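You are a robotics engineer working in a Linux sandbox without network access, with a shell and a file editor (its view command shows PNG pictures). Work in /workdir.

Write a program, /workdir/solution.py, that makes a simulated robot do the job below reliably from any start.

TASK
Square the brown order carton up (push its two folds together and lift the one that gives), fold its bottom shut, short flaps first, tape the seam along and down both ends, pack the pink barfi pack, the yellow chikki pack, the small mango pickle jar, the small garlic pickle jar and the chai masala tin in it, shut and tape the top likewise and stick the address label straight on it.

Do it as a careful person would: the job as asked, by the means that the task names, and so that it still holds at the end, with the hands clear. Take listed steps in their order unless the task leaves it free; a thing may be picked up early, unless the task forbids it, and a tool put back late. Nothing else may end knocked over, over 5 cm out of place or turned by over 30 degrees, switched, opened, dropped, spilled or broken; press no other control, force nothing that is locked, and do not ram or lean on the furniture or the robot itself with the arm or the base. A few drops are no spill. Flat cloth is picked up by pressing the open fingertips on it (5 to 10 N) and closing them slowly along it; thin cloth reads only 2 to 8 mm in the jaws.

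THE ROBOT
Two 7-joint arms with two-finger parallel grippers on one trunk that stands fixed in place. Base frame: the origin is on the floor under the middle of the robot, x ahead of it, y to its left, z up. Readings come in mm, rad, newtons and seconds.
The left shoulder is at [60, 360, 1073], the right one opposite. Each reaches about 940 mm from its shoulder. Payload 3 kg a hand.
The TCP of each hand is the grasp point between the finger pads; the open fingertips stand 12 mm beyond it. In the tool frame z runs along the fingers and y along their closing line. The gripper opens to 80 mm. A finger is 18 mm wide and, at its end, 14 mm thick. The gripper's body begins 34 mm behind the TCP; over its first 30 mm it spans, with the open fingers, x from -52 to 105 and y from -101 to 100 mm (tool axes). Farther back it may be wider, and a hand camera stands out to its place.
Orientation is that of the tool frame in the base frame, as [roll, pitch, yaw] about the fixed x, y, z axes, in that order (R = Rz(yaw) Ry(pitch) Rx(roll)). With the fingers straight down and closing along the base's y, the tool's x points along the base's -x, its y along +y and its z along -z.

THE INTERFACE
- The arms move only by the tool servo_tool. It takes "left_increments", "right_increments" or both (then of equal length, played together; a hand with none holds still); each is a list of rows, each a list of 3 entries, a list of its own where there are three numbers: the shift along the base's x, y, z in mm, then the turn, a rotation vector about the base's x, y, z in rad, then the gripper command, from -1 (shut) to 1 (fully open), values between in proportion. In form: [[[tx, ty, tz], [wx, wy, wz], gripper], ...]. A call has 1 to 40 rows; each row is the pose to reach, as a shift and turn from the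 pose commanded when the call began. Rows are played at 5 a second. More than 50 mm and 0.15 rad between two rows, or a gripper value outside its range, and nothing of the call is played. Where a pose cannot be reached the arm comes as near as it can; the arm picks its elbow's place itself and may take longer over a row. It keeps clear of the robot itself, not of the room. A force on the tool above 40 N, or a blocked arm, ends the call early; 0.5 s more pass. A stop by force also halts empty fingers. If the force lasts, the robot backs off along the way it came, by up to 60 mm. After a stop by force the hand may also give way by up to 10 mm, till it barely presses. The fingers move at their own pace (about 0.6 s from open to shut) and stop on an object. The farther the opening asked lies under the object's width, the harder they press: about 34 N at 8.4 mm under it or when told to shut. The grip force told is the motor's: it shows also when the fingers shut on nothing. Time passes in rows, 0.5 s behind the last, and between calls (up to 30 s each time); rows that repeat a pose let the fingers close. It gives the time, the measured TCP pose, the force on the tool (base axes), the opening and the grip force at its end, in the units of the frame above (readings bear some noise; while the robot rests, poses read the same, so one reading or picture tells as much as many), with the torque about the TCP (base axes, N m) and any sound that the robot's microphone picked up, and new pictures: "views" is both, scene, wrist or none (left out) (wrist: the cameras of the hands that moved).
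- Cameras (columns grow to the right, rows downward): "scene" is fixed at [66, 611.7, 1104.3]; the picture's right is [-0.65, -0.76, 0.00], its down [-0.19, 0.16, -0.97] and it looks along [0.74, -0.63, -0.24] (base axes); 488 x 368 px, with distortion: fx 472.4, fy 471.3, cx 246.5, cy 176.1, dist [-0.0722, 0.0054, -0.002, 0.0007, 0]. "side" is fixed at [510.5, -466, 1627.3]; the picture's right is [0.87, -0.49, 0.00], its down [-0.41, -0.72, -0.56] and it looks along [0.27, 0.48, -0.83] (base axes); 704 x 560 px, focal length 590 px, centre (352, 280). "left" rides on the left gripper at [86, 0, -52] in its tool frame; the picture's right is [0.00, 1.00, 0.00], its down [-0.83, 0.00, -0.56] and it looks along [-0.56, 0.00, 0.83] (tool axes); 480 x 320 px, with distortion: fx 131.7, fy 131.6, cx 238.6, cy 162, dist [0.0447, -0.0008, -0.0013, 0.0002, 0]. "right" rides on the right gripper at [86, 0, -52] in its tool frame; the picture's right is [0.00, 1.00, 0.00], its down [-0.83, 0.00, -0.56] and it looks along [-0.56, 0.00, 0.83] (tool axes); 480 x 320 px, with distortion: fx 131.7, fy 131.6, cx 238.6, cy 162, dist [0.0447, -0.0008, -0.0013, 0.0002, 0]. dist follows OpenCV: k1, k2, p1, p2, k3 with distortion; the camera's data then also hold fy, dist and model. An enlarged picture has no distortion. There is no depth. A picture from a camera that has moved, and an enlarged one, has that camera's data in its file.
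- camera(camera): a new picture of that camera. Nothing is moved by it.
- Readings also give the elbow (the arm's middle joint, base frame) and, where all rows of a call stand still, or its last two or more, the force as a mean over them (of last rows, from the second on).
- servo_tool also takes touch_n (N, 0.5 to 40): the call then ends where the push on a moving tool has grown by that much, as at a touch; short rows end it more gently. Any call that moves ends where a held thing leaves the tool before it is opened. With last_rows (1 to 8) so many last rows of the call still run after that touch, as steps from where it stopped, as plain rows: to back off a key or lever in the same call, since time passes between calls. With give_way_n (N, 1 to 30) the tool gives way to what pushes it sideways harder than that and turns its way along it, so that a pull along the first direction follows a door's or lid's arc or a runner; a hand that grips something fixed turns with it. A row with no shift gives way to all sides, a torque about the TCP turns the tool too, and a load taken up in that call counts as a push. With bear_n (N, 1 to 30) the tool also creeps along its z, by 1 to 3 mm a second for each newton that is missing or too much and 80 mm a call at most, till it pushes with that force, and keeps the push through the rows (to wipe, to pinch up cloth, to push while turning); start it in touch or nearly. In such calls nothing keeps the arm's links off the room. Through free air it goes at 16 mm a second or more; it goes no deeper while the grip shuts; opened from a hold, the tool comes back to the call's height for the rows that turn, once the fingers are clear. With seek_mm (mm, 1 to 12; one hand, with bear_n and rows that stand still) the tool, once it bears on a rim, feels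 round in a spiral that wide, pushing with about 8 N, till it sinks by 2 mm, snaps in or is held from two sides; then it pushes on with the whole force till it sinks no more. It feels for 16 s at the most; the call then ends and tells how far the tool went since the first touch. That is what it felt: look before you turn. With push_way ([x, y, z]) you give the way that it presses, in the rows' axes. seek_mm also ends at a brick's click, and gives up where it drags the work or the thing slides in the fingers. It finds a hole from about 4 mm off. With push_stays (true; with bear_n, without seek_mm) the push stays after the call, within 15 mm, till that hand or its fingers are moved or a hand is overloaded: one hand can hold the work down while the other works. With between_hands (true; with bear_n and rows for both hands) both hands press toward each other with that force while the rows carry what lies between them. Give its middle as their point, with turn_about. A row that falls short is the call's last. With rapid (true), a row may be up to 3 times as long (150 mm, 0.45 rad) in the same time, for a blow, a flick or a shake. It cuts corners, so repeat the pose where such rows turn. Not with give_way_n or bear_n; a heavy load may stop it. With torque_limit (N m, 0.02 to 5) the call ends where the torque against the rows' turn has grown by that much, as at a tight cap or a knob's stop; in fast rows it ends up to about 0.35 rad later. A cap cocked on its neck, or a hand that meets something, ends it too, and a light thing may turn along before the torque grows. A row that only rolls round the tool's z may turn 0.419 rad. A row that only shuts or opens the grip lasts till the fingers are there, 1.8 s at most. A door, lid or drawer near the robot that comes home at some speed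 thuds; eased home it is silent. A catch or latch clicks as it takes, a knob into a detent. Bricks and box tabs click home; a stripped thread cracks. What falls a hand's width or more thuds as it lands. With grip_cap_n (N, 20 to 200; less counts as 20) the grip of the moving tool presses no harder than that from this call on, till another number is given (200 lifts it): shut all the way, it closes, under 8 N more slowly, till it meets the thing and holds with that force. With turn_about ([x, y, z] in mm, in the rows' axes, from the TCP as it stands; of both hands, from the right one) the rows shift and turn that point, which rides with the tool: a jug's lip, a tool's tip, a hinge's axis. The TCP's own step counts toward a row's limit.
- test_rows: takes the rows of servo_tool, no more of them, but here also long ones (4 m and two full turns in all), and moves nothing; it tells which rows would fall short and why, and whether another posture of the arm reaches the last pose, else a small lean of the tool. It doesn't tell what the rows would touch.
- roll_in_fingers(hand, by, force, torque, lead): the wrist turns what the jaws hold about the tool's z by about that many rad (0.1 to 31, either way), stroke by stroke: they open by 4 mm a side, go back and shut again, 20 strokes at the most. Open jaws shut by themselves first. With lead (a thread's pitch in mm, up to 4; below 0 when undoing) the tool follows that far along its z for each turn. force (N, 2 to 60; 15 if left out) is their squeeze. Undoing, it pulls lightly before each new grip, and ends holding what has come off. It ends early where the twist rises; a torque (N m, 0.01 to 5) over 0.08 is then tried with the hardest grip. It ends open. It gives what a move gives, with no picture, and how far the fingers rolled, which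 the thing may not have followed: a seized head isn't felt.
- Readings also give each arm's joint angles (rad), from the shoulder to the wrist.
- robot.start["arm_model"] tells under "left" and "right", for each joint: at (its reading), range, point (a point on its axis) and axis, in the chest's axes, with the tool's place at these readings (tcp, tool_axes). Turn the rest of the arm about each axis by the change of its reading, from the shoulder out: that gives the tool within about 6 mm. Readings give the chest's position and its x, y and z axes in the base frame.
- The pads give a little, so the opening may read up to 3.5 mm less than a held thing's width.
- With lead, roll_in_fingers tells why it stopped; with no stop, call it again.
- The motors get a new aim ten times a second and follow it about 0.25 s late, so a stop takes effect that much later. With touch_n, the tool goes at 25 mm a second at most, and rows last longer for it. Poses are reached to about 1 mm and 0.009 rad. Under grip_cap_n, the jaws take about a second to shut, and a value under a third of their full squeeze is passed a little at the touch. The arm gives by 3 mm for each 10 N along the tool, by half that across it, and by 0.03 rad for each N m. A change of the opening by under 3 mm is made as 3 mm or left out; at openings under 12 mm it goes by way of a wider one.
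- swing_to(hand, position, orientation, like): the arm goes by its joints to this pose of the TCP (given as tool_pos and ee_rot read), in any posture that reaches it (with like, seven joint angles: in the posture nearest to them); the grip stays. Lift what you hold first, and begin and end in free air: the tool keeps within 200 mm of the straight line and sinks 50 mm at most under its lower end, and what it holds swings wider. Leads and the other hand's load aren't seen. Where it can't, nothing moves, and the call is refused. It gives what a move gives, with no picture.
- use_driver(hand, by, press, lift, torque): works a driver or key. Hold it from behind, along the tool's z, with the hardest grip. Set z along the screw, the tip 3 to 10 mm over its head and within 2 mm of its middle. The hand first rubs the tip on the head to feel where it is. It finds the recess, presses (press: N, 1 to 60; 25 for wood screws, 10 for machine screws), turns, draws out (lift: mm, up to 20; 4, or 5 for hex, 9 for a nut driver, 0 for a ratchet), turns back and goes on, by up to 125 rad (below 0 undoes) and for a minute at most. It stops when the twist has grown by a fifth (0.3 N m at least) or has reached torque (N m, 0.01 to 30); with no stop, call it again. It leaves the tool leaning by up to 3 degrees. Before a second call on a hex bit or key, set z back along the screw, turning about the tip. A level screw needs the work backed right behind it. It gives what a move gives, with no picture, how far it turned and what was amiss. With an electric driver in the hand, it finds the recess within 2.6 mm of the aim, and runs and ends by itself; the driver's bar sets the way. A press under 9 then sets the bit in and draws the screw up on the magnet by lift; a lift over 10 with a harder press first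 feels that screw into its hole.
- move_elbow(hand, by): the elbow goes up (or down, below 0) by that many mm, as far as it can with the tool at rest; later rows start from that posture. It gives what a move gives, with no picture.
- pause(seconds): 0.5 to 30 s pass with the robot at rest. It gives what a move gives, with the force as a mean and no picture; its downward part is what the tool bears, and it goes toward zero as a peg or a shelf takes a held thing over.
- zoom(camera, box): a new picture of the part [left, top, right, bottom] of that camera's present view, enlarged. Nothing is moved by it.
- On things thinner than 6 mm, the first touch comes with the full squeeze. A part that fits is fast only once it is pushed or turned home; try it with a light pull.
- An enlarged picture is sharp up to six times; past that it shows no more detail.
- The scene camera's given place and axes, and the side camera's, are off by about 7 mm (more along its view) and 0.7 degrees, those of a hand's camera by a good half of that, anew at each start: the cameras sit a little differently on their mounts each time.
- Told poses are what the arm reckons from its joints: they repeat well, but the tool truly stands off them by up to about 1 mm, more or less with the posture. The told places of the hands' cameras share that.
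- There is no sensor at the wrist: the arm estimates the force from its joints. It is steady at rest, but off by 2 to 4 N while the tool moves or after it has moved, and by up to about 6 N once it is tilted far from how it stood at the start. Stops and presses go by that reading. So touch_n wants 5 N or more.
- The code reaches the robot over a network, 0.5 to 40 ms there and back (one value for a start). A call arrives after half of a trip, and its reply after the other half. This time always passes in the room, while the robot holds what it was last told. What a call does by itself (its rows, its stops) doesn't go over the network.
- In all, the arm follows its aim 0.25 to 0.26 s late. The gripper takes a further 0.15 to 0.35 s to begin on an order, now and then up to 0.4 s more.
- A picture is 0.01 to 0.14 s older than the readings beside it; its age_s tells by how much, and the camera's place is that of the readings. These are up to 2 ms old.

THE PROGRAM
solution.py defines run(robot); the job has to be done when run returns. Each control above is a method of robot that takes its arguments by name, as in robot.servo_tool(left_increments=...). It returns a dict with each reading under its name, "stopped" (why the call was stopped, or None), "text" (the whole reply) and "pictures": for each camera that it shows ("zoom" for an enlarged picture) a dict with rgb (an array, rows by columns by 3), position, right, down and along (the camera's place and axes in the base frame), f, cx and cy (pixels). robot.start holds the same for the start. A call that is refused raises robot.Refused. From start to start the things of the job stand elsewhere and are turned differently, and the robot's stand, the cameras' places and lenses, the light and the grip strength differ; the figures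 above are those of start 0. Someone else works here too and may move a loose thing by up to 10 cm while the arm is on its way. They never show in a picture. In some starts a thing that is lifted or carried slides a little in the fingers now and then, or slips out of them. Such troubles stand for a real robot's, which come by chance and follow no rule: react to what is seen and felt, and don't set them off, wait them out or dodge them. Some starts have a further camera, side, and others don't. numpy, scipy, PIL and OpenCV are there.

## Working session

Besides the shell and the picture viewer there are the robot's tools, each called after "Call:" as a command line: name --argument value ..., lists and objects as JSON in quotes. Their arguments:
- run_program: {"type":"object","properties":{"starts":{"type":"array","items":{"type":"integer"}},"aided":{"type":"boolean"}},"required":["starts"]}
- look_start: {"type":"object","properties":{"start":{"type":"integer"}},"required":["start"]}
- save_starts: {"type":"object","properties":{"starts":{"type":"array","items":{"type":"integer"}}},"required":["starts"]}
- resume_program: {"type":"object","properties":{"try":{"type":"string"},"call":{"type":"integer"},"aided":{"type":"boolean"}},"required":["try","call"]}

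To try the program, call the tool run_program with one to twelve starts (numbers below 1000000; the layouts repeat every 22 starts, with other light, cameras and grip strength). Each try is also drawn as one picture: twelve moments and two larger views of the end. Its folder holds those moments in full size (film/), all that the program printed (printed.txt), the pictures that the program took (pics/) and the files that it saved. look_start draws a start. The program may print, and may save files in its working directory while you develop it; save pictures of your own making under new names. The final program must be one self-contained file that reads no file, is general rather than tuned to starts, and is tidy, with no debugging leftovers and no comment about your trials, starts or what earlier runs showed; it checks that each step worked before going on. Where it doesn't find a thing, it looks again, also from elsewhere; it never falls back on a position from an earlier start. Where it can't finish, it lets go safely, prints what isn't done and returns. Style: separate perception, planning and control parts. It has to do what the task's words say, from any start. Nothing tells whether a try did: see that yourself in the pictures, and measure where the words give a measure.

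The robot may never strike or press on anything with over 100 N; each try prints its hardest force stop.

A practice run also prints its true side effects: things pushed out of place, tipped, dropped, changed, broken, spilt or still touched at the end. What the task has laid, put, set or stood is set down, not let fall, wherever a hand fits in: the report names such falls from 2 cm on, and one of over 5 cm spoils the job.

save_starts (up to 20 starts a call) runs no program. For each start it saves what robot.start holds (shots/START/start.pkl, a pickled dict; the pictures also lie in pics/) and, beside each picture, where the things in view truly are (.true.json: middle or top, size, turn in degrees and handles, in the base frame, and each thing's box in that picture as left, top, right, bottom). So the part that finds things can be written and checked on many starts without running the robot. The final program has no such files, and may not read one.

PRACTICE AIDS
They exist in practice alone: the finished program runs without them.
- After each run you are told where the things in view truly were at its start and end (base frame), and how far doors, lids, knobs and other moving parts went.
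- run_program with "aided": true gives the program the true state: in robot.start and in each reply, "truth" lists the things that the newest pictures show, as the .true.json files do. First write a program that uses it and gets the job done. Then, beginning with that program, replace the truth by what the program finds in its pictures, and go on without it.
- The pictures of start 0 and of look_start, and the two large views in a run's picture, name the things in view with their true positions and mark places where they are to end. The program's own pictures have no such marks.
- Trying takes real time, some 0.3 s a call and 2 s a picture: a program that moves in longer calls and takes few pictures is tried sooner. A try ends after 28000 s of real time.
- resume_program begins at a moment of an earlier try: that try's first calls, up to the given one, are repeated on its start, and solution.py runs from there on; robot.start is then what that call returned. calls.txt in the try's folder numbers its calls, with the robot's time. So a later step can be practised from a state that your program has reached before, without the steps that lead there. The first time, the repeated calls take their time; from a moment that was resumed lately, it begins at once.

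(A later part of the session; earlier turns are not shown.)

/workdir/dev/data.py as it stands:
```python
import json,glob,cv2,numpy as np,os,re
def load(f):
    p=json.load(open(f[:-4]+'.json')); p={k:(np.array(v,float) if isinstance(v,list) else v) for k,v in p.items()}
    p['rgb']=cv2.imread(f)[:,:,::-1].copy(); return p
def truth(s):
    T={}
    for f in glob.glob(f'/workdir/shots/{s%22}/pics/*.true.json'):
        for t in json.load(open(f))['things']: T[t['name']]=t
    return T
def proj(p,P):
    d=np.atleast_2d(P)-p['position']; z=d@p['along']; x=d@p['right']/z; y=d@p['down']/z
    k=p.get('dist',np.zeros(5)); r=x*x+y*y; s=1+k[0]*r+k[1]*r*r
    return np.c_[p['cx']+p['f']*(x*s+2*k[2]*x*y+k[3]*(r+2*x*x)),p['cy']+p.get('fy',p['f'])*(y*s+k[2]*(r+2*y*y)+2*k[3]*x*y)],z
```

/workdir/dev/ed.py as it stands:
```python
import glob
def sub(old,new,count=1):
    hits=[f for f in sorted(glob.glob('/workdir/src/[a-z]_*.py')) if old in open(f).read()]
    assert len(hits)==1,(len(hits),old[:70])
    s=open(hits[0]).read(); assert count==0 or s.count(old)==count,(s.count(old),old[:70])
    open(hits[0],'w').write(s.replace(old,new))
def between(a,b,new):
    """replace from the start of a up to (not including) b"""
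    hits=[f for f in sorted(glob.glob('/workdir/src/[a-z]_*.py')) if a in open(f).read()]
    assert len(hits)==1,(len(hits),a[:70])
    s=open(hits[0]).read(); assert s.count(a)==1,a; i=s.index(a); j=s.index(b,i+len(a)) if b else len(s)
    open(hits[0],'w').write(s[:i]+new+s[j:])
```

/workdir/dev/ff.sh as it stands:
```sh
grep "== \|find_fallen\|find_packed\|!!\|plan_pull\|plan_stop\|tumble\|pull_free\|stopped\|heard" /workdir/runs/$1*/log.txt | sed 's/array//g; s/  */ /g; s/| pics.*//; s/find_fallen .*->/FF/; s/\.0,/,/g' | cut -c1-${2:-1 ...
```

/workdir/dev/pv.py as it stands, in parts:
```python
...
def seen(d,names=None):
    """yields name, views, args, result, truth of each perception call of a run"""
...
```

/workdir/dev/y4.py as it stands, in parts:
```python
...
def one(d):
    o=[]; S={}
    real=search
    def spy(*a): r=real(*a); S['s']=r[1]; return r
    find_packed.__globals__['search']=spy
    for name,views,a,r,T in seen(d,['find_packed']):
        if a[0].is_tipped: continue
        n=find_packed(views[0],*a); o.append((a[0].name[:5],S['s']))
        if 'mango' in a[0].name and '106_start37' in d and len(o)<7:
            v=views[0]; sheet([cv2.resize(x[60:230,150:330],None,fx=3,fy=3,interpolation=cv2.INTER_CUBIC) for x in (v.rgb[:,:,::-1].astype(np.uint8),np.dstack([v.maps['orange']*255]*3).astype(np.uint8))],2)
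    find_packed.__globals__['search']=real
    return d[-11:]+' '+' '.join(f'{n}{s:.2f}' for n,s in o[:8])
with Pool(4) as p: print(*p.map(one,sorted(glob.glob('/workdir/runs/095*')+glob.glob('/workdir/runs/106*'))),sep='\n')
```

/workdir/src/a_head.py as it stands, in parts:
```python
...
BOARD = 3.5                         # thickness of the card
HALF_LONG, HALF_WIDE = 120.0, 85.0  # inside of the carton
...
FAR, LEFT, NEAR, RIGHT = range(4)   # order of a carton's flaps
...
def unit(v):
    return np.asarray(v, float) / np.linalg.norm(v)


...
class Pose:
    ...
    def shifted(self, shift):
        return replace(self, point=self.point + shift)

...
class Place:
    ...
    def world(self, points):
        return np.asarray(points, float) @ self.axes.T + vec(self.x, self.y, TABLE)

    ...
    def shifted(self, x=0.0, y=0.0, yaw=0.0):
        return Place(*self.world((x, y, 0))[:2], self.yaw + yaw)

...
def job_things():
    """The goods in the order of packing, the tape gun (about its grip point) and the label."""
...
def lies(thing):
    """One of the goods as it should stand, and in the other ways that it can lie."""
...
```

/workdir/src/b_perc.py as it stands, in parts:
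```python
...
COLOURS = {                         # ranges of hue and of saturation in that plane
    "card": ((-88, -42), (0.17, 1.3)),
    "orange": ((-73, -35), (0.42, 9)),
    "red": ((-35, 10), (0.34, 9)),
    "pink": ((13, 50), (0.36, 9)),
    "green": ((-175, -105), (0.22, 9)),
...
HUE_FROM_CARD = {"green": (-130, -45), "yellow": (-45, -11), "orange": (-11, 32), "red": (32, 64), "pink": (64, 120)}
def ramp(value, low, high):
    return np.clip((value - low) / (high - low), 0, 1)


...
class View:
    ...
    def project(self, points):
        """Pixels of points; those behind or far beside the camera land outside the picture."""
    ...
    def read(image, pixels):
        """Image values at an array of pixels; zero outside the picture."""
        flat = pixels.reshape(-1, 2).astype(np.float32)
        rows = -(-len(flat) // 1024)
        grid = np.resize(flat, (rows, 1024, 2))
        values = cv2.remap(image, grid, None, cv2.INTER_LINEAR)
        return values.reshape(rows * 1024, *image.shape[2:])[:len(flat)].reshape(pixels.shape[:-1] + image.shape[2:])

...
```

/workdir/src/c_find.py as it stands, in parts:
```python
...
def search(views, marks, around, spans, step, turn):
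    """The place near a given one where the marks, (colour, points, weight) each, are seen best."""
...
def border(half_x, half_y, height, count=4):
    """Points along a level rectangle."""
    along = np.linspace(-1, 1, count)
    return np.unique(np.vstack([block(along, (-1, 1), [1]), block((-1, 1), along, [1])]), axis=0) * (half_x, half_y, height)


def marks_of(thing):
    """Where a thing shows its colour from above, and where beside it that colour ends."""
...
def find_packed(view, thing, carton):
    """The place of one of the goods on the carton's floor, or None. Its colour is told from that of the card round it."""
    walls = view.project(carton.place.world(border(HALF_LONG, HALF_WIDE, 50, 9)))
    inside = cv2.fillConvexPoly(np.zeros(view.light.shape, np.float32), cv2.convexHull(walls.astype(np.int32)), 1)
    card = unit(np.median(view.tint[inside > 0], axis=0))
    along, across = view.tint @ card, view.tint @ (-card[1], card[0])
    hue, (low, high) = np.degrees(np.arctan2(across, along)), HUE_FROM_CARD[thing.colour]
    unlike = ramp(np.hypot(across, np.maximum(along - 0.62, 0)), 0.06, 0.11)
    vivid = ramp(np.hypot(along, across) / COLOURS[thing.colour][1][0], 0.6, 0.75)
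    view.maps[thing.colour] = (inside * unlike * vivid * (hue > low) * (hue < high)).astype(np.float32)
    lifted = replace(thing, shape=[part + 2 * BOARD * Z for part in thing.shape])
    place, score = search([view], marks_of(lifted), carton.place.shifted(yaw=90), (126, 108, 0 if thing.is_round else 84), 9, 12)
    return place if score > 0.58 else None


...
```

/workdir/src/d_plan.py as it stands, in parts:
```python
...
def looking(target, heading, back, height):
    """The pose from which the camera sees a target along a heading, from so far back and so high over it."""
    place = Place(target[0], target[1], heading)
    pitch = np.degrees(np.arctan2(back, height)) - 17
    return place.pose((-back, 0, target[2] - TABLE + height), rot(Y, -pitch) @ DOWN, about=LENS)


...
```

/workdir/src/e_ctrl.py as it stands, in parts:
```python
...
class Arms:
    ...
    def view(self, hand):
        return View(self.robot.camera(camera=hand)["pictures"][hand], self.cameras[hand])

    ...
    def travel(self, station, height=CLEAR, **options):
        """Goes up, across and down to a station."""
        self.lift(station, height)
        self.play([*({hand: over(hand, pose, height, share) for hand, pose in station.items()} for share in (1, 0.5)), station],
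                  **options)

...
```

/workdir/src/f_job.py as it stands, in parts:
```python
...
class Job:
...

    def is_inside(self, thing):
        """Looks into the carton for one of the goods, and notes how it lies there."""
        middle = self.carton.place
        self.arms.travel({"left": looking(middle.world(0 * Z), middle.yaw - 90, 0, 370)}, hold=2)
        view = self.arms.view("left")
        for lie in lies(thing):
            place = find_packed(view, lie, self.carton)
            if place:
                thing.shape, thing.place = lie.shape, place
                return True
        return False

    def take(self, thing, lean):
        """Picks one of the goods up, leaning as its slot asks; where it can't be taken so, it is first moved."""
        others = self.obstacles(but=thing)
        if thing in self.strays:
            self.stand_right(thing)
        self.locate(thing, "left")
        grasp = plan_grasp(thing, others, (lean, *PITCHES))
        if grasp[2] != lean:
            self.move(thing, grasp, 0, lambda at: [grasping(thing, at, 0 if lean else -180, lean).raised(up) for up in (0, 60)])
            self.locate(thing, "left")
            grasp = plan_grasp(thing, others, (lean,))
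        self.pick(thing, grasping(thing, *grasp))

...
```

View /tmp/a.png

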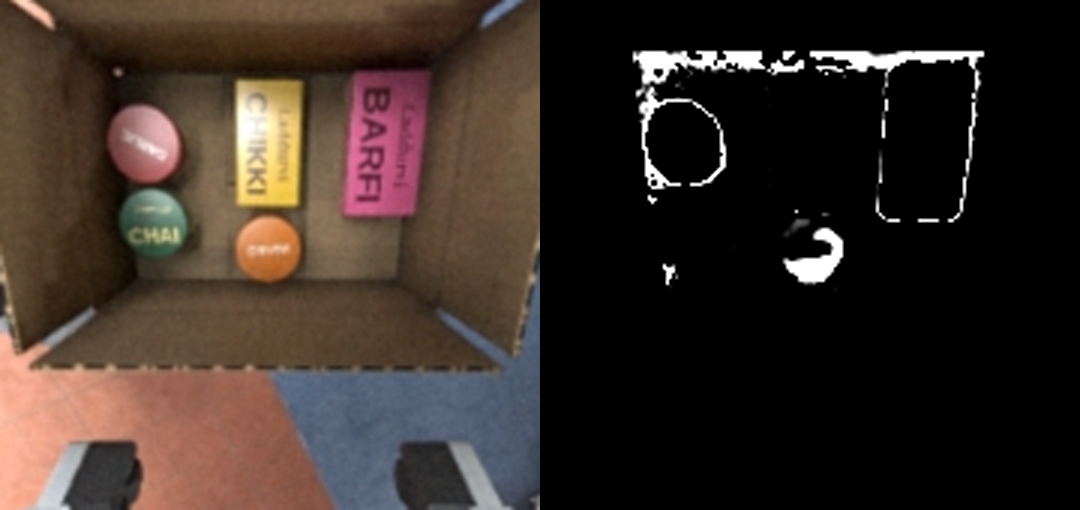

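```bash
cd /workdir/dev; cat > y5.py <<'E'
from pv import *
from multiprocessing import Pool
def score(view,thing,carton,mode):
    walls = view.project(carton.place.world(border(HALF_LONG, HALF_WIDE, 50, 9)))
    inside = cv2.fillConvexPoly(np.zeros(view.light.shape, np.float32), cv2.convexHull(walls.astype(np.int32)), 1)
    card = unit(np.median(view.tint[inside > 0], axis=0))
    along, across = view.tint @ card, view.tint @ (-card[1], card[0])
    hue, (low, high) = np.degrees(np.arctan2(across, along)), HUE_FROM_CARD[thing.colour]
    unlike = ramp(np.hypot(across, np.maximum(along - 0.62, 0)), 0.06, 0.11)
    vivid = ramp(np.hypot(along, across) / COLOURS[thing.colour][1][0], 0.6, 0.75)
    if mode:
        red=view.light+view.tint[...,0]; bright=ramp(red-np.median(red[inside>0]),*mode[:2])
        unlike=np.maximum(unlike,bright)
        vivid = ramp(np.hypot(along, across) / COLOURS[thing.colour][1][0], *mode[2:])
    view.maps[thing.colour] = (inside * unlike * vivid * (hue > low) * (hue < high)).astype(np.float32)
    lifted = replace(thing, shape=[part + 2 * BOARD * Z for part in thing.shape])
    return search([view], marks_of(lifted), carton.place.shifted(yaw=90), (126, 108, 0 if thing.is_round else 84), 9, 12)[1]
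MODES=[None,(.5,.7,.6,.75),(.5,.7,.45,.6),(.7,.9,.45,.6),(9,10,.45,.6)]
def one(d):
    o=[]; IN=set(); last=None
    for name,views,a,r,T in seen(d,['find_packed']):
        if a[0].is_tipped or views[0].call==last: continue
        last=views[0].call
        if r is not None or ('37' in d[-2:] and 'mango' in a[0].name): IN.add(a[0].name)
        for g in job_things()[0]:
            L=[g] if g.name in IN else lies(g)
            o.append((g.name,g.name in IN,[max(score(views[0],l,a[1],m) for l in L) for m in MODES]))
        if len(IN)==5: break
    return o
with Pool(4) as p: R=sum(p.map(one,sorted(glob.glob('/workdir/runs/09[45]*')+glob.glob('/workdir/runs/106*'))),[])
np.set_printoptions(precision=2)
for g in job_things()[0]:
    P=np.array([s for n,i,s in R if n==g.name and i]); A=np.array([s for n,i,s in R if n==g.name and not i] or [[0]*len(MODES)])
    print(g.name[:6],len(P),P.min(0),len(A),A.max(0))
E
time python3 y5.py
```

```text
mango  40 [0.54 0.68 0.69 0.57 0.54] 43 [0.64 0.64 0.64 0.64 0.64]
chai m 83 [0.8 0.8 0.8 0.8 0.8] 1 [0 0 0 0 0]
barfi  51 [0.99 0.99 0.99 0.99 0.99] 32 [0.2  0.2  0.31 0.31 0.31]
chikki 28 [0.75 0.75 0.82 0.82 0.82] 55 [0.34 0.34 0.5  0.5  0.5 ]
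garlic 42 [0.76 0.76 0.81 0.81 0.81] 41 [0.51 0.51 0.51 0.51 0.51]
real	0m58.612s
user	1m47.933s
sys	0m2.767s
```

```bash
cd /workdir/dev; python3 - <<'E'
s=open('y5.py').read()
s=s.replace("vivid = ramp(np.hypot(along, across) / COLOURS[thing.colour][1][0], *mode[2:])","""if thing.colour!='green': unlike=unlike*ramp(red-np.median(red[inside>0]),*mode[2:])""")
s=s.replace("MODES=[None,(.5,.7,.6,.75),(.5,.7,.45,.6),(.7,.9,.45,.6),(9,10,.45,.6)]","MODES=[(.5,.7,0,.2),(.5,.7,.2,.4),(.4,.6,.1,.3),(.3,.5,.1,.3),(.5,.7,-.2,0)]")
s=s.replace("glob.glob('/workdir/runs/106*')","glob.glob('/workdir/runs/106*')+glob.glob('/workdir/runs/102*')")
open('y5.py','w').write(s)
E
python3 y5.py
```

```text
mango  46 [0.16 0.04 0.1  0.22 0.18] 46 [0.28 0.28 0.64 0.74 0.28]
chai m 91 [0.8 0.8 0.8 0.8 0.8] 1 [0. 0. 0. 0. 0.]
barfi  55 [0.71 0.56 0.64 0.64 0.89] 37 [0.2 0.2 0.2 0.2 0.2]
chikki 30 [0.64 0.6  0.63 0.63 0.67] 62 [0.   0.   0.   0.   0.03]
garlic 42 [0.52 0.2  0.35 0.35 0.74] 50 [0.46 0.4  0.44 0.44 0.5 ]
```

```bash
cd /workdir/dev; python3 - <<'E'
s=open('y5.py').read()
s=s.replace("red=view.light+view.tint[...,0];","red=view.light+np.maximum(view.tint[...,0],0);").replace("if thing.colour!='green': ","")
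s=s.replace("MODES=[(.5,.7,0,.2),(.5,.7,.2,.4),(.4,.6,.1,.3),(.3,.5,.1,.3),(.5,.7,-.2,0)]","MODES=[(.5,.7,-.2,0),(.5,.7,-.4,-.2),(.45,.65,-.3,-.1),(.5,.7,-.6,-.4)]")
s=s.replace("+glob.glob('/workdir/runs/102*')","")
open('y5.py','w').write(s)
E
python3 y5.py
```

```text
mango  40 [0.63 0.68 0.66 0.71] 43 [0.24 0.27 0.43 0.31]
chai m 83 [0.3  0.48 0.39 0.6 ] 1 [0 0 0 0]
barfi  51 [0.88 0.99 0.96 0.99] 32 [0.2 0.2 0.2 0.2]
chikki 28 [0.67 0.7  0.68 0.73] 55 [0.   0.02 0.01 0.09]
garlic 42 [0.74 0.76 0.75 0.76] 41 [0.5  0.51 0.51 0.51]
```

```bash
cd /workdir/dev; sed -i 's/^MODES=.*/MODES=[(.5,.7,-.8,-.6),(.5,.7,-1,-.8),(.5,.7,-.9,-.4),(.5,.7,-1.2,-.4)]/' y5.py; python3 y5.py; grep -n "didn't take" -B22 ../runs/106_start40/log.txt | cut -c1-210 | tail -24
```

```text
mango  40 [0.76 0.74 0.74 0.72] 43 [0.37 0.4  0.33 0.34]
chai m 83 [0.7  0.78 0.67 0.72] 1 [0 0 0 0]
barfi  51 [0.99 0.99 0.99 0.99] 32 [0.2 0.2 0.2 0.2]
chikki 28 [0.73 0.74 0.71 0.72] 55 [0.23 0.26 0.18 0.21]
garlic 42 [0.76 0.76 0.76 0.76] 41 [0.51 0.51 0.51 0.51]
139-#138 t357 take_gun>grip r[ 768.6 -486.   767.9] F[ 1.6 -1.7  0.2] w26.7 g0.1 
140-#139 t359 tape>take_gun r[ 786.7 -483.6  767.5] F[ 0.2 -0.5  0.4] w26.7 
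141-#140 t361 seize>grip r[ 787.1 -484.1  767.7] F[ 0.2 -0.5  0.3] w22.1 g20.7 M[0.16, 0.12, -0.08] 
142-#141 t364 take_gun>lift r[ 786.8 -484.6 1017.9] F[ 1.2  0.6 -4.9] w22.1 M[-0.08, 0.32, 0.06] 
143-#142 t369 tape>tape_far_end r[ 804.9 -268.5 1155.2] F[ 0.2 -0.6 -1.9] w22.1 M[-0.18, 0.27, -0.44] 
144-#143 t372 tape>tape_far_end r[ 889.5 -139.1 1025.9] F[-1.1 -2.6 -1.9] w22.1 M[-0.19, 0.32, -0.51] 
145-#144 t373 tape_far_end>feel r[ 889.4 -139.5 1025.4] F[-1.1 -1.5 -1.7] w22.1 M[-0.19, 0.19, -0.51] 
146-#145 t374 tape_far_end>feel r[ 885.1 -137.  1025.3] F[-1.6 -0.9 -1.7] w22.1 M[-0.18, 0.24, -0.53] 
147-#146 t375 tape_far_end>feel r[ 882.3 -136.4 1025.4] F[-1.4 -0.6 -1.1] w22.1 M[-0.17, 0.22, -0.54] 
148-#147 t376 tape_far_end>feel r[ 880.  -135.9 1025.9] F[ 0.9 -0.7 -2.6] w22.1 M[-0.21, -0.04, -0.53] 
149-#148 t377 tape_far_end>feel r[ 878.2 -135.6 1026.4] F[ 2.3 -0.5 -2.4] w22.1 M[-0.18, -0.3, -0.58] 
150-#149 t379 tape_far_end>feel r[ 875.2 -135.  1025.9] F[ 3.1 -1.7 -3.6] w22.3 M[-0.11, -0.34, -0.45] 
151-#150 t380 tape_far_end>feel r[ 872.3 -134.  1026.1] F[ 2.8 -2.  -3.7] w22.5 M[-0.09, -0.35, -0.42] 
152-#151 t381 tape_far_end>feel r[ 869.3 -132.9 1026.1] F[ 2.6 -3.7 -2.5] w23.0 M[-0.22, -0.35, -0.35] 
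153-#152 t382 tape_far_end>feel r[ 866.3 -132.  1025.7] F[ 3.5 -3.6 -2.5] w23.2 M[-0.3, -0.39, -0.32] 
154-#153 t383 tape_far_end>feel r[ 864.6 -131.2 1025.9] F[ 5.2 -4.2 -2.3] w23.2 M[-0.43, -0.65, -0.32] 
155-#154 t386 tape_far_end>roll r[ 862.6 -130.6 1067.3] F[ 4.4 -3.3 -1.3] w23.5 M[-0.48, -0.53, -0.54] 
156-#155 t388 tape_far_end>roll r[ 889.6 -139.3 1025.4] F[-0.9 -1.4 -1. ] w22.1 M[-0.35, 0.22, -0.55] 
157-#156 t392 tape_far_end>roll r[ 858.9 -129.6 1067.8] F[ 3.1 -4.  -1.8] w24.4 M[-0.32, -0.49, -0.41] 
158-#157 t395 tape_far_end>roll r[ 890.2 -139.2 1025.5] F[-0.8  0.  -1.1] w22.1 M[-0.27, 0.16, -0.49] 
159-#158 t399 tape_far_end>roll r[ 856.7 -128.1 1066.9] F[ 3.  -1.6 -2.3] w24.8 M[-0.32, -0.36, -0.6] 
160-#159 t401 tape_far_end>roll r[ 889.8 -139.4 1025.4] F[ 0.4 -0.5 -1.3] w22.1 M[-0.25, 0.28, -0.47] 
161:!! the tape didn't take on the far end
```

```bash
cd /workdir; sed -n 347,501p src/f_job.py; sed -n 262,280p src/d_plan.py
```

```text
    def hold_down(self, pose):
        """The left hand presses the long flaps shut, and stays."""
        self.arms.go("left", pose.raised(2), step=8)
        self.arms.bear("left", 25, push_stays=True)

    def tape(self):
        arms = self.arms
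        if not self.tape_laid:
            pressing = self.carton.place.pose((-80, 0, self.carton.top), DOWN, 80, TIPS)
            arms.rest("right")
            arms.travel({"left": pressing.raised(80)})
            self.hold_down(pressing)
            self.look(["right"], upper=np.full(4, 90.0))
            self.carton.upper[:] = 90
            self.take_gun()
            self.tape_far_end()
            self.tape_seam()
            self.tape_near_end()
            self.tape_laid = True
            self.release_seam()
            arms.go("right", taping(self.carton, -170, 60, 130), taping(self.carton, -100, 100, 130), step=25)
            self.put_back("right")
        self.look()
        self.tape_laid = False
        if min(self.carton.upper[[LEFT, RIGHT]]) < 80:
            raise Trouble("the tape doesn't hold the seam")

    def locate_gun(self):
        """A gun that has fallen on its other side is turned over again."""
        try:
            self.locate(self.gun, "right")
        except Trouble:
            self.turn_over(overturned(self.gun))
            self.locate(self.gun, "right")

    def turn_over(self, gun):
        arms = self.arms
        self.locate(gun, "right")
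        grasp, free = gun_grasp(gun.place, BUTT, 30), Place(645, -520, 90)
        way = somersault(free)
        arms.travel({"right": grasp.raised(70)}, LOW)
        self.descend("right", grasp)
        self.seize(self.gun, "right", grasp)
        arms.lift(["right"], CLEAR, step=20)
        arms.go("right", *way[:-1], step=15, turn=5)
        self.release("right", way[-1].opened(52))
        arms.go("right", arms.aim["right"].raised(70), step=20)
        self.gun.place = free

    def shift_gun(self, target):
        """Moves the gun just over the table; leaning, the hand reaches farther than it does for taping."""
        arms, gun = self.arms, self.gun
        start, *way, end = plan_gun_shift(gun, target, self.obstacles(but=gun))
        arms.travel({"right": start.raised(70)}, LOW)
        self.descend("right", start)
        self.seize(gun, "right", start)
        arms.go("right", *way, step=8, turn=3)
        self.release("right", end)
        arms.go("right", arms.aim["right"].raised(70), step=20)
        gun.place = target
        self.locate(gun, "right")

    def return_gun(self):
        self.locate_gun()
        if self.gun.place.off(self.gun_home) > 25:
            self.arms.rest("left")
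            self.shift_gun(self.gun_home)
        if self.gun.place.off(self.gun_home) > 25:
            raise Trouble("the tape gun isn't in its place")

    def take_gun(self):
        """The fingers slide up to the roll, which keeps the gun from twisting out of them on the far end."""
        arms, gun = self.arms, self.gun
        self.locate_gun()
        self.gun_home = self.gun_home or gun.place
        rest = plan_gun_rest(gun, self.gun_home, self.obstacles(but=gun))
        if plan_gun_rest(gun, gun.place, self.obstacles(but=gun)) is not gun.place:
            self.shift_gun(rest)
        self.approach(gun, "right", gun_grasp(gun.place, 8).raised(70), LOW)
        self.descend("right", gun_grasp(gun.place, 8))
        arms.grip("right", 27)
        arms.go("right", gun_grasp(gun.place, SNUG + 5, width=27), step=3, hold=2)
        self.seize(gun, "right", gun_grasp(rest, SNUG + 5))
        arms.lift(["right"], TABLE + 277, step=20)

    def roll(self, *spots, step=5):
        """Leads the gun's roller through spots: along the seam, over the top, and the gun's angle."""
        self.arms.go("right", *(taping(self.carton, *spot) for spot in spots), step=step, hold=1)

    def feel(self, spots, normal, level):
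        """Steps the roller through spots till it is pushed back that hard along a normal; returns the last spot."""
        pushes = []
        for spot in spots:
            self.arms.go("right", taping(self.carton, *spot), step=4, hold=2)
            pushes.append(self.arms.push_at("right", ROLLER, self.carton.place.axes @ normal))
            if pushes[-1] - pushes[0] >= level:
                break
        if pushes[-1] - pushes[0] < level / 2:
            raise Trouble("the tape gun met nothing")
        return spot

    def tape_far_end(self):
        arms, carton = self.arms, self.carton
        low = tape_ends(carton)[0]
        arms.go("right", taping(carton, 150, 60, 85).shifted(-150 * carton.place.axes[:, 1]), step=30)
        arms.go("right", taping(carton, 150, 40, 85), taping(carton, 146, low, 70), step=25)
        arms.heard = ""
        felt = self.feel([(x, low, 70) for x in (146, *range(141, 112, -3))], X, 5.8)[0]
        for x in (felt - 2, felt - 5, felt - 8):
            self.roll((x, low, 70), (x, -10, 70))
            if "rip" in arms.heard:
                break
            self.roll((146, -10, 70), (146, low, 70), step=10)
        else:
            raise Trouble("the tape didn't take on the far end")
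        self.roll((x + 3, -4, 70), (133, 4, 72), (131, 12, 75), (123, 15, 80), (116, 20, 85))

    def tape_seam(self):
        """The left hand makes way for the gun, and holds the carton again before the roller's push can tip it."""
        z = self.feel([(116, z, 85) for z in (17, *np.arange(12.5, -8, -1.5))], Z, 7.5)[1]
        self.roll((35, z, 85), step=8)
        self.release_seam()
        self.roll((0, z - 1.5, 115), (-50, z - 2, 117), step=8)
        pressing = self.carton.place.pose((30, 60, self.carton.top + 4), rot(X, -25) @ CAMERA_LEFT, 80, TIPS)
        self.arms.go("left", pressing.shifted(self.carton.place.axes @ (0, 140, 85)), pressing.raised(35), step=25)
        self.hold_down(pressing)
        self.roll((-115, z - 2.5, 120), step=8)

    def release_seam(self):
        """The left hand leaves the carton to the side."""
        held, left = self.arms.aim["left"], self.carton.place.axes[:, 1]
        self.arms.go("left", held.raised(25), held.shifted(60 * left + 55 * Z), held.shifted(200 * left + 95 * Z), step=20)
        self.arms.lift(["left"], 0)

    def tape_near_end(self):
        arms = self.arms
        self.roll((-122, 8, 130), (-131, 7, 140), (-137, 0, 155), (-141, -12, 168))
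        x = self.feel([(x, -12, 168) for x in (-139, *np.arange(-135, -105, 1.5))], -X, 3.5)[0]
        _, low, cut = tape_ends(self.carton)
        arms.heard = ""
        self.roll((x + 2, -12, 168), (x + 2, low, 168))
        if "rip" not in arms.heard:
            raise Trouble("the tape didn't run down the near end")
        self.cut_tape(x, cut)
        self.roll((-165, cut, 140), (-175, -35, 145), step=10)

    def cut_tape(self, x, low):
        """With the roller pressed on the near end, the gun is tipped till its blade meets the tape."""
        self.arms.heard = ""
        self.roll((x + 6, low, 150))
        for (depth, z, angle), short in itertools.product(((8, -54, 131), (11, -51, 129.5), (13, -45, 126.5)), (10, 4, 2, 0)):
            self.roll((x + depth, max(z, low), angle + short))
            if "snap" in self.arms.heard:
                return
        raise Trouble("the tape wasn't cut")


def pinching(carton, place):
    """The right hand on the upright right long flap of a carton at that place."""
    return place.pose((0, -HALF_WIDE - BOARD / 2, carton.rim + FLAP - 16), rot(Z, 180) @ DOWN)


def taping(carton, x, z, angle):
    """The right hand with the gun's roller at x along the seam and z over it; the gun rises at that angle."""
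    return carton.place.pose((x, 0, carton.top + z), frame(Y, vec(cosd(angle), 0, sind(angle))), about=ROLLER)


def tape_ends(carton):
    """How far down the roller goes on the far and the near end, and where it stays for the cut.

    The top's tape keeps off the bottom's."""
    return (-42, -49, -41) if carton.lower else (-52, -54, -54)
```

```bash
cd /workdir/dev; cat > e.py <<'E'
from ed import *
sub('''    unlike = ramp(np.hypot(across, np.maximum(along - 0.62, 0)), 0.06, 0.11)
''','''    bright = view.light + np.maximum(view.tint[..., 0], 0)
    bright -= np.median(bright[inside > 0])
    unlike = ramp(np.hypot(across, np.maximum(along - 0.62, 0)), 0.06, 0.11) * ramp(bright, -1, -0.8)
    unlike = np.maximum(unlike, ramp(bright, 0.5, 0.7))
''')
sub("return place if score > 0.58 else None","return place if score > 0.6 else None")
between('    def is_inside(self, thing):','    def take(self, thing, lean):','''    def is_inside(self, thing):
        """Looks into the carton for one of the goods, from up to three spots, and notes how it lies there."""
        middle = self.carton.place
        for x, back, height in ((0, 0, 370), (-60, 30, 350), (50, -30, 350)):
            self.arms.travel({"left": looking(middle.world(x * X), middle.yaw - 90, back, height)}, hold=2)
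            view = self.arms.view("left")
            for lie in lies(thing):
                place = find_packed(view, lie, self.carton)
                if place:
                    thing.shape, thing.place = lie.shape, place
                    return True
        return False

''')
E
python3 e.py; cat tr.py; python3 tr.py 106 | cut -c1-220
```

```text
import sys,glob,re
# tr.py RUNPREFIX: troubles and notable events of each try
for d in sorted(glob.glob(f'/workdir/runs/{sys.argv[1]}*')):
    try: L=open(d+'/log.txt').read().split('\n')
    except FileNotFoundError: print(d[-12:],open(d+'/printed.txt').read()[:600]); continue
    o=[]; step=''
    for i,l in enumerate(L):
        if l.startswith('=='): step=l.split()[1]
        if l.startswith('!!'):
            p=next(x for x in L[i::-1] if x.startswith('#')); o.append(f"[{step} {' '.join(p.split()[:3])}] {l[3:70]}")
    n=sum('plan_gun_shift' in l for l in L); sn=sum(l.count('snap') for l in L)
    print(d.split('/')[-1],L[-2][:30],f'shifts{n} snaps{sn}'); [print('    ',x) for x in o]
106_start33 == end #581 t1307 shifts0 snaps2
106_start34 == end #581 t1280 shifts0 snaps4
106_start35 == end #613 t1367 shifts0 snaps6
     [13 #306 t725 set_in>travel] stopped in row 24 (left hand): the held thing left the tool; the co
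     [13 #336 t780 take>pick] stopped in row 3 (left hand): the held thing left the tool; the com
106_start36 == end #577 t1299 shifts0 snaps2
106_start37 == end #726 t1489 shifts1 snaps1
     [12 #315 t717 travel>lift] stopped in row 4 (left hand): the held thing left the tool; the com
     [14 #429 t936 is_inside>travel] the mango pickle jar isn't in the carton
     [14 #479 t1029 views_of>travel] the mango pickle jar isn't to be seen
     [14 #527 t1119 views_of>travel] the mango pickle jar isn't to be seen
     [14 #575 t1209 views_of>travel] the mango pickle jar isn't to be seen
     [14 #623 t1298 views_of>travel] the mango pickle jar isn't to be seen
     [14 #671 t1388 views_of>travel] the mango pickle jar isn't to be seen
     [14 #719 t1478 views_of>travel] the mango pickle jar isn't to be seen
106_start38 == end #679 t1480 shifts0 snaps2
     [1 #24 t51 look>travel] there is no room for the hands
     [6 #164 t415 take_gun>lift] stopped in row 8 (right hand): the held thing left the tool; the co
     [12 #355 t805 set_in>travel] stopped in row 10 (left hand): the held thing left the tool; the co
106_start39 == end #598 t1308 shifts0 snaps2
     [13 #323 t736 views_of>travel] the chikki pack has been moved
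106_start40 == end #645 t1422 shifts0 snaps3
     [6 #159 t401 tape_far_end>roll] the tape didn't take on the far end
106_start41 == end #647 t1425 shifts4 snaps2
```

```bash
cd /workdir/dev; for s in 34 35 40; do grep -n "snap" ../runs/106_start$s/log.txt | sed 's/ r\[.*heard/ heard/; s/ l\[.*heard/ heard/' | cut -c1-100; echo; done; python3 - <<'E'
import glob,cv2,numpy as np
ims=[]
for d in sorted(glob.glob('/workdir/runs/106*')):
    z=sorted(glob.glob(d+'/pics/*zoom*.png'),key=lambda f:int(f.split('/')[-1].split('_')[0]))
    c=[cv2.resize(cv2.imread(f),(200,200),interpolation=cv2.INTER_AREA) for f in z]; c+=[np.zeros((200,200,3),np.uint8)]*(2-len(c))
    im=np.hstack(c); cv2.putText(im,d[-2:],(3,14),0,.5,(0,255,255)); ims.append(im)
cv2.imwrite('/tmp/a.png',np.vstack([np.hstack(ims[i:i+3]) for i in (0,3,6)]))
E
```

```text
165:#164 t420 cut_tape>roll heard: snap
462:#453 t1052 tape_far_end>roll heard: snap, rip, snap, rip
482:#473 t1104 cut_tape>roll heard: snap

163:#162 t421 cut_tape>roll heard: snap
519:#504 t1186 cut_tape>roll heard: snap, rip, snap, rip, snap, rip, snap, rip
524:#509 t1198 g>tape heard: snap

236:#231 t560 cut_tape>roll heard: snap
538:#527 t1228 cut_tape>roll heard: snap, rip
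543:#532 t1240 g>tape heard: snap
```

View /tmp/a.png

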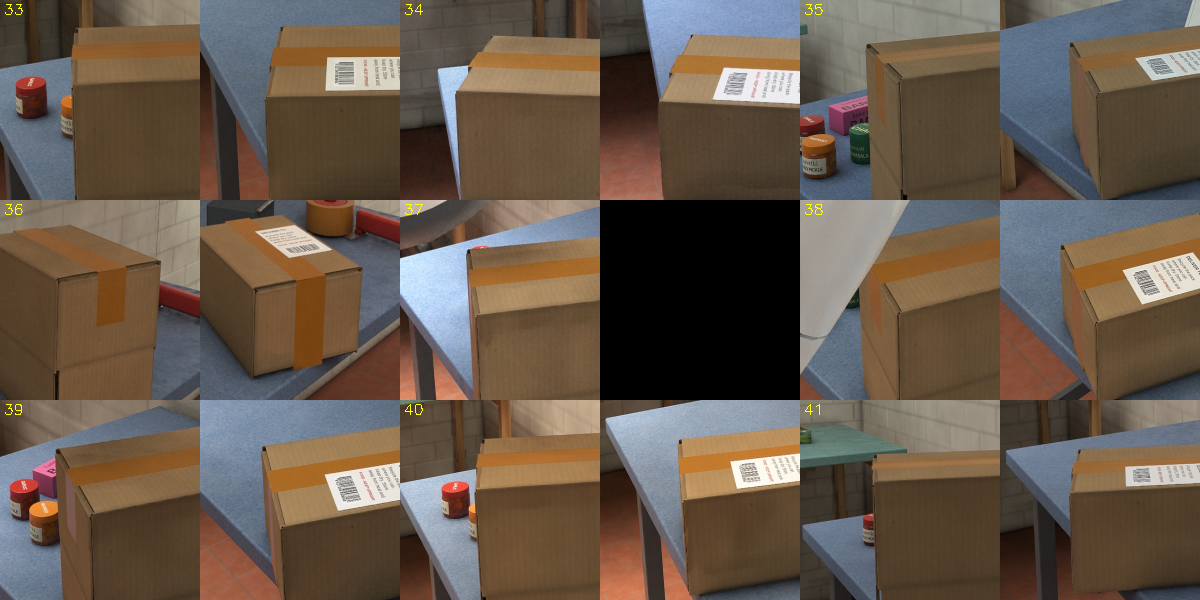

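```bash
cd /workdir/dev; for s in 35:495,526 40:532,545 34:459,465; do sed -n "${s#*:}p" ../runs/106_start${s%:*}/log.txt | sed 's/  */ /g' | cut -c1-170 | tail -16; echo; done
```

```text
#496 t1166 tape_seam>roll r[ 512.6 12.3 1016.8] F[ 1.8 -0.3 6.8] w22.3 M[-0.35, -0.75, 0.29] heard: rip, rip
#497 t1174 tape_near_end>roll r[391.8 59.1 902. ] F[ 0.5 0.7 -0.5] w22.0 M[-0.4, 0.13, 0.3] 
#498 t1175 tape_near_end>feel r[393.2 58.5 901.8] F[ 0.4 1. -1.3] w22.0 M[-0.43, 0.17, 0.16] 
#499 t1176 tape_near_end>feel r[397. 56.9 902.1] F[-0.4 0.9 -1.9] w22.0 M[-0.35, 0.09, 0.05] 
#500 t1177 tape_near_end>feel r[398.4 56.5 901.9] F[ 0. 1.4 -1.9] w22.0 M[-0.32, 0.12, 0.17] 
#501 t1179 tape_near_end>feel r[399. 56.2 902.4] F[-2.1 2.4 -1.5] w22.0 M[-0.25, 0.28, 0.18] 
#502 t1180 tape_near_end>feel r[399.4 56. 902.2] F[-4.4 3.1 -1.2] w22.0 M[-0.23, 0.34, 0.22] heard: rip
#503 t1182 tape_near_end>roll r[400.5 55.5 865.4] F[-4.9 2.5 -0.2] w22.0 M[-0.26, 0.57, 0.24] heard: rip
#504 t1186 cut_tape>roll r[432.6 43.2 918.3] F[-3.6 4.5 -2.9] w22.3 M[-0.1, 0.53, -0.01] heard: snap, rip, snap, rip, snap, rip, snap, rip
#505 t1188 cut_tape>roll r[452. 35.4 937. ] F[-3.4 0.3 -2.6] w22.6 M[0.14, 0.56, 0.21] 
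#506 t1190 tape_near_end>roll r[396. 57.6 935.9] F[ 1.7 -0.2 -1.8] w22.6 M[-0.19, 0.11, 0.35] 
#507 t1193 tape>release_seam l[794.1 185.5 939.7] F[ 1.1 -0.2 -0.3] w80.0 
#508 t1195 release_seam>lift l[794.2 185.4 940. ] F[ 1.2 0. -0.2] w80.0 
#509 t1198 g>tape r[ 499.3 17.4 1097.2] F[-0.6 0.7 -1.6] w22.3 M[-0.33, 0.12, 0.04] heard: snap
#510 t1202 tape>put_back r[ 649.7 -400.6 1100.1] F[-0.8 2.1 -2.8] w22.0 M[-0.38, 0.15, -0.02] 
#511 t1206 put_back>set_down r[ 741.8 -503.3 789.2] F[ 0.2 1. -1.4] w22.0 M[-0.38, 0.12, 0.03] 

#521 t1217 tape_near_end>roll r[387.3 73.1 901.6] F[ 0.4 -0.5 -2.5] w22.1 M[0.05, 0.32, -0.39] 
#522 t1218 tape_near_end>feel r[388.8 72.5 901.6] F[-0.4 -0.9 -1.6] w22.1 M[-0.09, 0.45, -0.41] 
#523 t1220 tape_near_end>feel r[392.7 71.1 901.7] F[-0.7 0.2 -2.4] w22.1 M[-0.08, 0.35, -0.48] 
#524 t1221 tape_near_end>feel r[392.9 70.6 901.2] F[-2.7 1.2 -2.2] w22.1 M[0.02, 0.48, -0.46] 
#525 t1222 tape_near_end>feel r[393.8 70.5 901.6] F[-3.7 1.4 -2.3] w22.1 M[0.05, 0.63, -0.41] heard: rip
#526 t1224 tape_near_end>roll r[394.6 69.7 864.2] F[-4.7 0.8 -1.2] w22.1 M[0.07, 0.7, -0.42] heard: rip
#527 t1228 cut_tape>roll r[426.2 55.8 918.1] F[-2.5 1.3 -2.2] w22.8 M[0.14, 0.71, -0.37] heard: snap, rip
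#528 t1230 cut_tape>roll r[445.3 46.8 936.9] F[-2.3 0.6 -2.2] w22.8 M[0.07, 0.66, -0.33] 
#529 t1232 tape_near_end>roll r[391.3 71.4 935.5] F[ 1.2 0.3 -0.5] w22.8 M[-0.09, 0.43, -0.4] 
#530 t1235 tape>release_seam l[795.7 177.2 940.2] F[-0.9 0.5 -1.8] w80.0 
#531 t1236 release_seam>lift l[796. 177.7 939.7] F[-1. 0.7 -1.5] w80.0 
#532 t1240 g>tape r[ 492.8 25.7 1097.6] F[ 0.7 -0.3 -1.9] w22.8 M[-0.06, 0.31, -0.47] heard: snap
#533 t1243 tape>put_back r[ 649.9 -401.1 1100. ] F[ 1.1 0.3 -4.5] w22.1 M[-0.09, 0.26, -0.06] 
#534 t1247 put_back>set_down r[ 786.7 -484.2 789.7] F[ 1.8 0.1 -3.8] w22.1 M[-0.1, 0.33, -0.08] 

#450 t1048 tape_far_end>feel r[ 865.1 -121.4 951.6] F[ 6.5 -1.6 -5.6] w22.8 M[0.05, -0.61, -0.18] 
#451 t1049 tape_far_end>feel r[ 862.3 -119.8 951.6] F[ 6.5 -2.1 -5.1] w23.2 M[-0.05, -0.66, -0.26] 
#452 t1050 tape_far_end>feel r[ 859.7 -119.4 952.3] F[ 7.7 -2.5 -5.4] w23.4 M[-0.06, -0.85, -0.25] 
#453 t1052 tape_far_end>roll r[ 857.8 -118.4 983.3] F[ 6.8 -1. -4.5] w23.8 M[0.0, -0.58, -0.12] heard: snap, rip, snap, rip
#454 t1057 tape_far_end>roll r[ 818.5 -102.2 1031.5] F[ 3. 0.4 -5. ] w22.0 M[0.37, 0.09, 0.05] 
#455 t1058 tape_seam>feel r[ 818.3 -102.4 1028.1] F[ 2.7 1.5 -4.7] w22.0 M[0.37, 0.14, -0.09] 
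#456 t1059 tape_seam>feel r[ 818.5 -102.6 1025.4] F[ 3.5 1. -0.4] w22.0 M[0.29, 0.29, -0.07] 
```

```bash
cd /workdir/dev; cat > y6.py <<'E'
import glob,re,sys
for d in sorted(sum((glob.glob(f'/workdir/runs/{p}*') for p in sys.argv[1:]),[])):
    try: L=open(d+'/log.txt').read().split('\n')
    except: continue
    o=''; g=''
    for l in L:
        h=l.split('heard: ')[1] if 'heard: ' in l else ''; h=''.join(w[0] for w in re.findall('rip|snap',h))
        if 'seize>grip r' in l: g=re.search(r' g([\d.]+)',l)[1]
        if 'tape_far_end>' in l and 's' in h: o+=f' FAR:{h}'
        if 'tape_seam>' in l and 's' in h: o+=f' SEAM:{h}'
        if 'tape_near_end>feel' in l: n=0; w=re.search(r' w([\d.]+)',l)[1]
        if 'tape_near_end>' in l and 's' in h: o+=f' NEAR:{h}'
        if 'cut_tape>' in l:
            n+=1
            if h: o+=f' | g{g} w{w} {n}:{h}'
        if ('>tape ' in l or 'put_back' in l) and h: o+=f' LATE:{h}'
    print(d[-11:],o)
E
python3 y6.py 09[0-35] 106
```

```text
/090_start1  | g44.0 w21.8 2:s | g43.7 w21.8 1:sr LATE:s
090_start15  | g31.0 w21.8 3:s | g30.8 w21.8 1:sr LATE:s
090_start18  | g24.2 w22.0 3:s | g23.9 w22.0 1:sr LATE:s
090_start19  | g41.4 w21.8 3:s | g40.9 w21.8 1:sr LATE:s
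/090_start6  | g31.6 w21.9 3:s | g32.5 w21.9 1:sr LATE:s
091_start18 
092_start18 
093_start18 
095_start27  | g44.4 w21.8 4:s | g44.5 w21.8 4:s
095_start28  | g45.1 w22.0 4:s | g45.2 w22.0 4:s
095_start29  | g36.5 w22.0 4:s | g37.5 w22.0 4:s
095_start30  LATE:s | g26.8 w22.0 4:s
095_start31  | g26.1 w22.1 4:s | g26.0 w21.8 1:srsr LATE:s
095_start32  | g37.4 w22.0 4:s | g38.2 w22.0 4:s
106_start33  | g35.7 w22.0 4:s | g35.8 w22.0 4:s
106_start34  | g25.1 w22.0 3:s FAR:srsr | g24.9 w21.8 4:s
106_start35  | g29.3 w22.0 3:s | g28.9 w22.0 1:srsrsrsr LATE:s
106_start36  | g36.6 w21.9 4:s | g37.2 w21.9 4:s
106_start37  | g32.8 w22.0 3:s
106_start38  | g28.1 w21.9 3:s | g28.3 w21.9 3:s
106_start39  | g43.6 w21.9 4:s | g43.3 w21.9 4:s
106_start40  | g20.9 w22.1 3:s | g21.0 w22.1 1:sr LATE:s
106_start41  | g41.2 w22.0 4:s | g40.9 w22.0 4:s
```

```bash
cd /workdir/dev; for s in 106_start33 106_start34 106_start38 106_start39 095_start31; do echo $s; awk '/^== 17/{f=1} f' ../runs/$s/log.txt | grep -B2 -A1 -m1 "cut_tape" | sed 's/  */ /g; s/^#[0-9]* t[0-9]* //' | cut -c1-130; done; grep -n "blade\|snap" ../dev/*.py | grep -v "final_094\|y6\|tr.py" | cut -c1-160 | head
```

```text
106_start33
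tape_near_end>feel r[401.1 67.4 902.5] F[-1.3 2.6 -1.3] w22.0 M[-0.2, 0.44, 0.08] 
tape_near_end>roll r[401.8 66.8 865.2] F[-2.2 3.2 -0.2] w22.0 M[0.01, 0.53, 0.26] heard: rip, rip
cut_tape>roll r[431.1 52.9 918.2] F[-2.3 4.1 -2.6] w22.0 M[0.2, 0.71, 0.09] 
cut_tape>roll r[450.2 43.9 937.3] F[-2.6 4.4 -0.8] w22.0 M[0.13, 0.98, 0.11] 
106_start34
tape_near_end>feel r[389.7 58.4 901. ] F[-0.5 2.6 -6.9] w21.8 M[0.59, 0.41, -0.23] heard: rip
tape_near_end>roll r[390.9 58. 864.1] F[-1.7 1.2 -4. ] w21.8 M[0.35, 0.49, -0.11] heard: rip, rip
cut_tape>roll r[421.7 46.5 917.8] F[-0.1 1.3 -5.6] w22.3 M[0.54, 0.64, -0.24] 
cut_tape>roll r[442.1 38.8 936.7] F[-0.6 1.9 -6.2] w22.4 M[0.6, 0.55, -0.3] 
106_start38
tape_near_end>feel r[386.7 57.4 901.8] F[-3.6 -0.2 -4.6] w21.9 M[0.09, 0.51, -0.12] heard: rip
tape_near_end>roll r[387.9 57.1 864.8] F[-4.9 1.2 -4.7] w21.9 M[0.21, 0.7, -0.21] heard: rip
cut_tape>roll r[419.6 45.8 918.2] F[-4. 0.2 -5.8] w22.3 M[0.38, 0.58, -0.42] 
cut_tape>roll r[439.4 37.8 937.4] F[-4.5 0.7 -5.5] w22.3 M[0.29, 0.67, -0.22] 
106_start39
tape_near_end>feel r[396.8 63.9 902.8] F[-7.4 -2.3 -3.5] w21.9 M[0.13, 0.86, -0.25] heard: rip
tape_near_end>roll r[398.5 63.6 865.9] F[-7.5 -0.5 -3.2] w21.9 M[0.11, 0.78, -0.1] heard: rip
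cut_tape>roll r[426.8 49.4 917.9] F[-7.9 0.6 -6.3] w21.9 M[0.44, 1.25, -0.34] 
cut_tape>roll r[446.4 40.7 937.6] F[-8.6 -0.2 -6.3] w22.1 M[0.54, 1.34, -0.26] 
095_start31
tape_near_end>feel r[401.3 66.4 902. ] F[-2.7 0.9 -5.2] w21.8 M[0.34, 0.36, -0.14] heard: rip
tape_near_end>roll r[401.8 65.7 865.2] F[-4.4 3. -3.4] w22.1 M[0.26, 0.34, 0.0] heard: rip
cut_tape>roll r[433.6 51.3 918.4] F[-2.4 2.2 -5.1] w22.7 M[0.46, 0.43, -0.37] heard: snap, rip, snap, rip
cut_tape>roll r[452.7 42.8 937.4] F[-2.1 0.9 -5.6] w22.7 M[0.64, 0.42, -0.13] 
../dev/e24.py:28:        if 'snap' in b.last['text']: break
../dev/e25.py:16:        if 'snap' in b.last['text']: break
../dev/e26.py:11:        if 'snap' in b.last['text']: break
../dev/s1.py:4:    def snap(*hs):
../dev/s1.py:6:    b.go(left=(V(600,280,1060),Y_(0)),right=(V(600,-60,1030),Y_(0)),step=45,turn=.145,quiet=True); snap('left','right')
../dev/s1.py:7:    b.go(left=(V(690,300,1060),Y_(-90)),right=(V(700,-60,960),Y_(170)),step=45,turn=.145,quiet=True); snap('left','right')
../dev/s1.py:8:    b.go(left=(V(680,120,1000),Y_(-90)),right=(V(690,-230,1000),Y_(90)),step=45,turn=.145,quiet=True); snap('left','right')
../dev/s1.py:9:    b.go(left=(V(700,-20,960),Y_(-180)),right=(V(650,-400,1050),Y_(0)),step=45,turn=.145,quiet=True); snap('left','right')
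../dev/s1.py:11:    b.go(left=(V(600,0,1030),Y_(0)),right=(V(760,-330,980),Y_(0)),step=45,turn=.145,quiet=True); snap('left','right')
../dev/sol_v1.py:1520:        """With the roller pressed on the near end, the gun is tipped till its blade meets the tape."""
```

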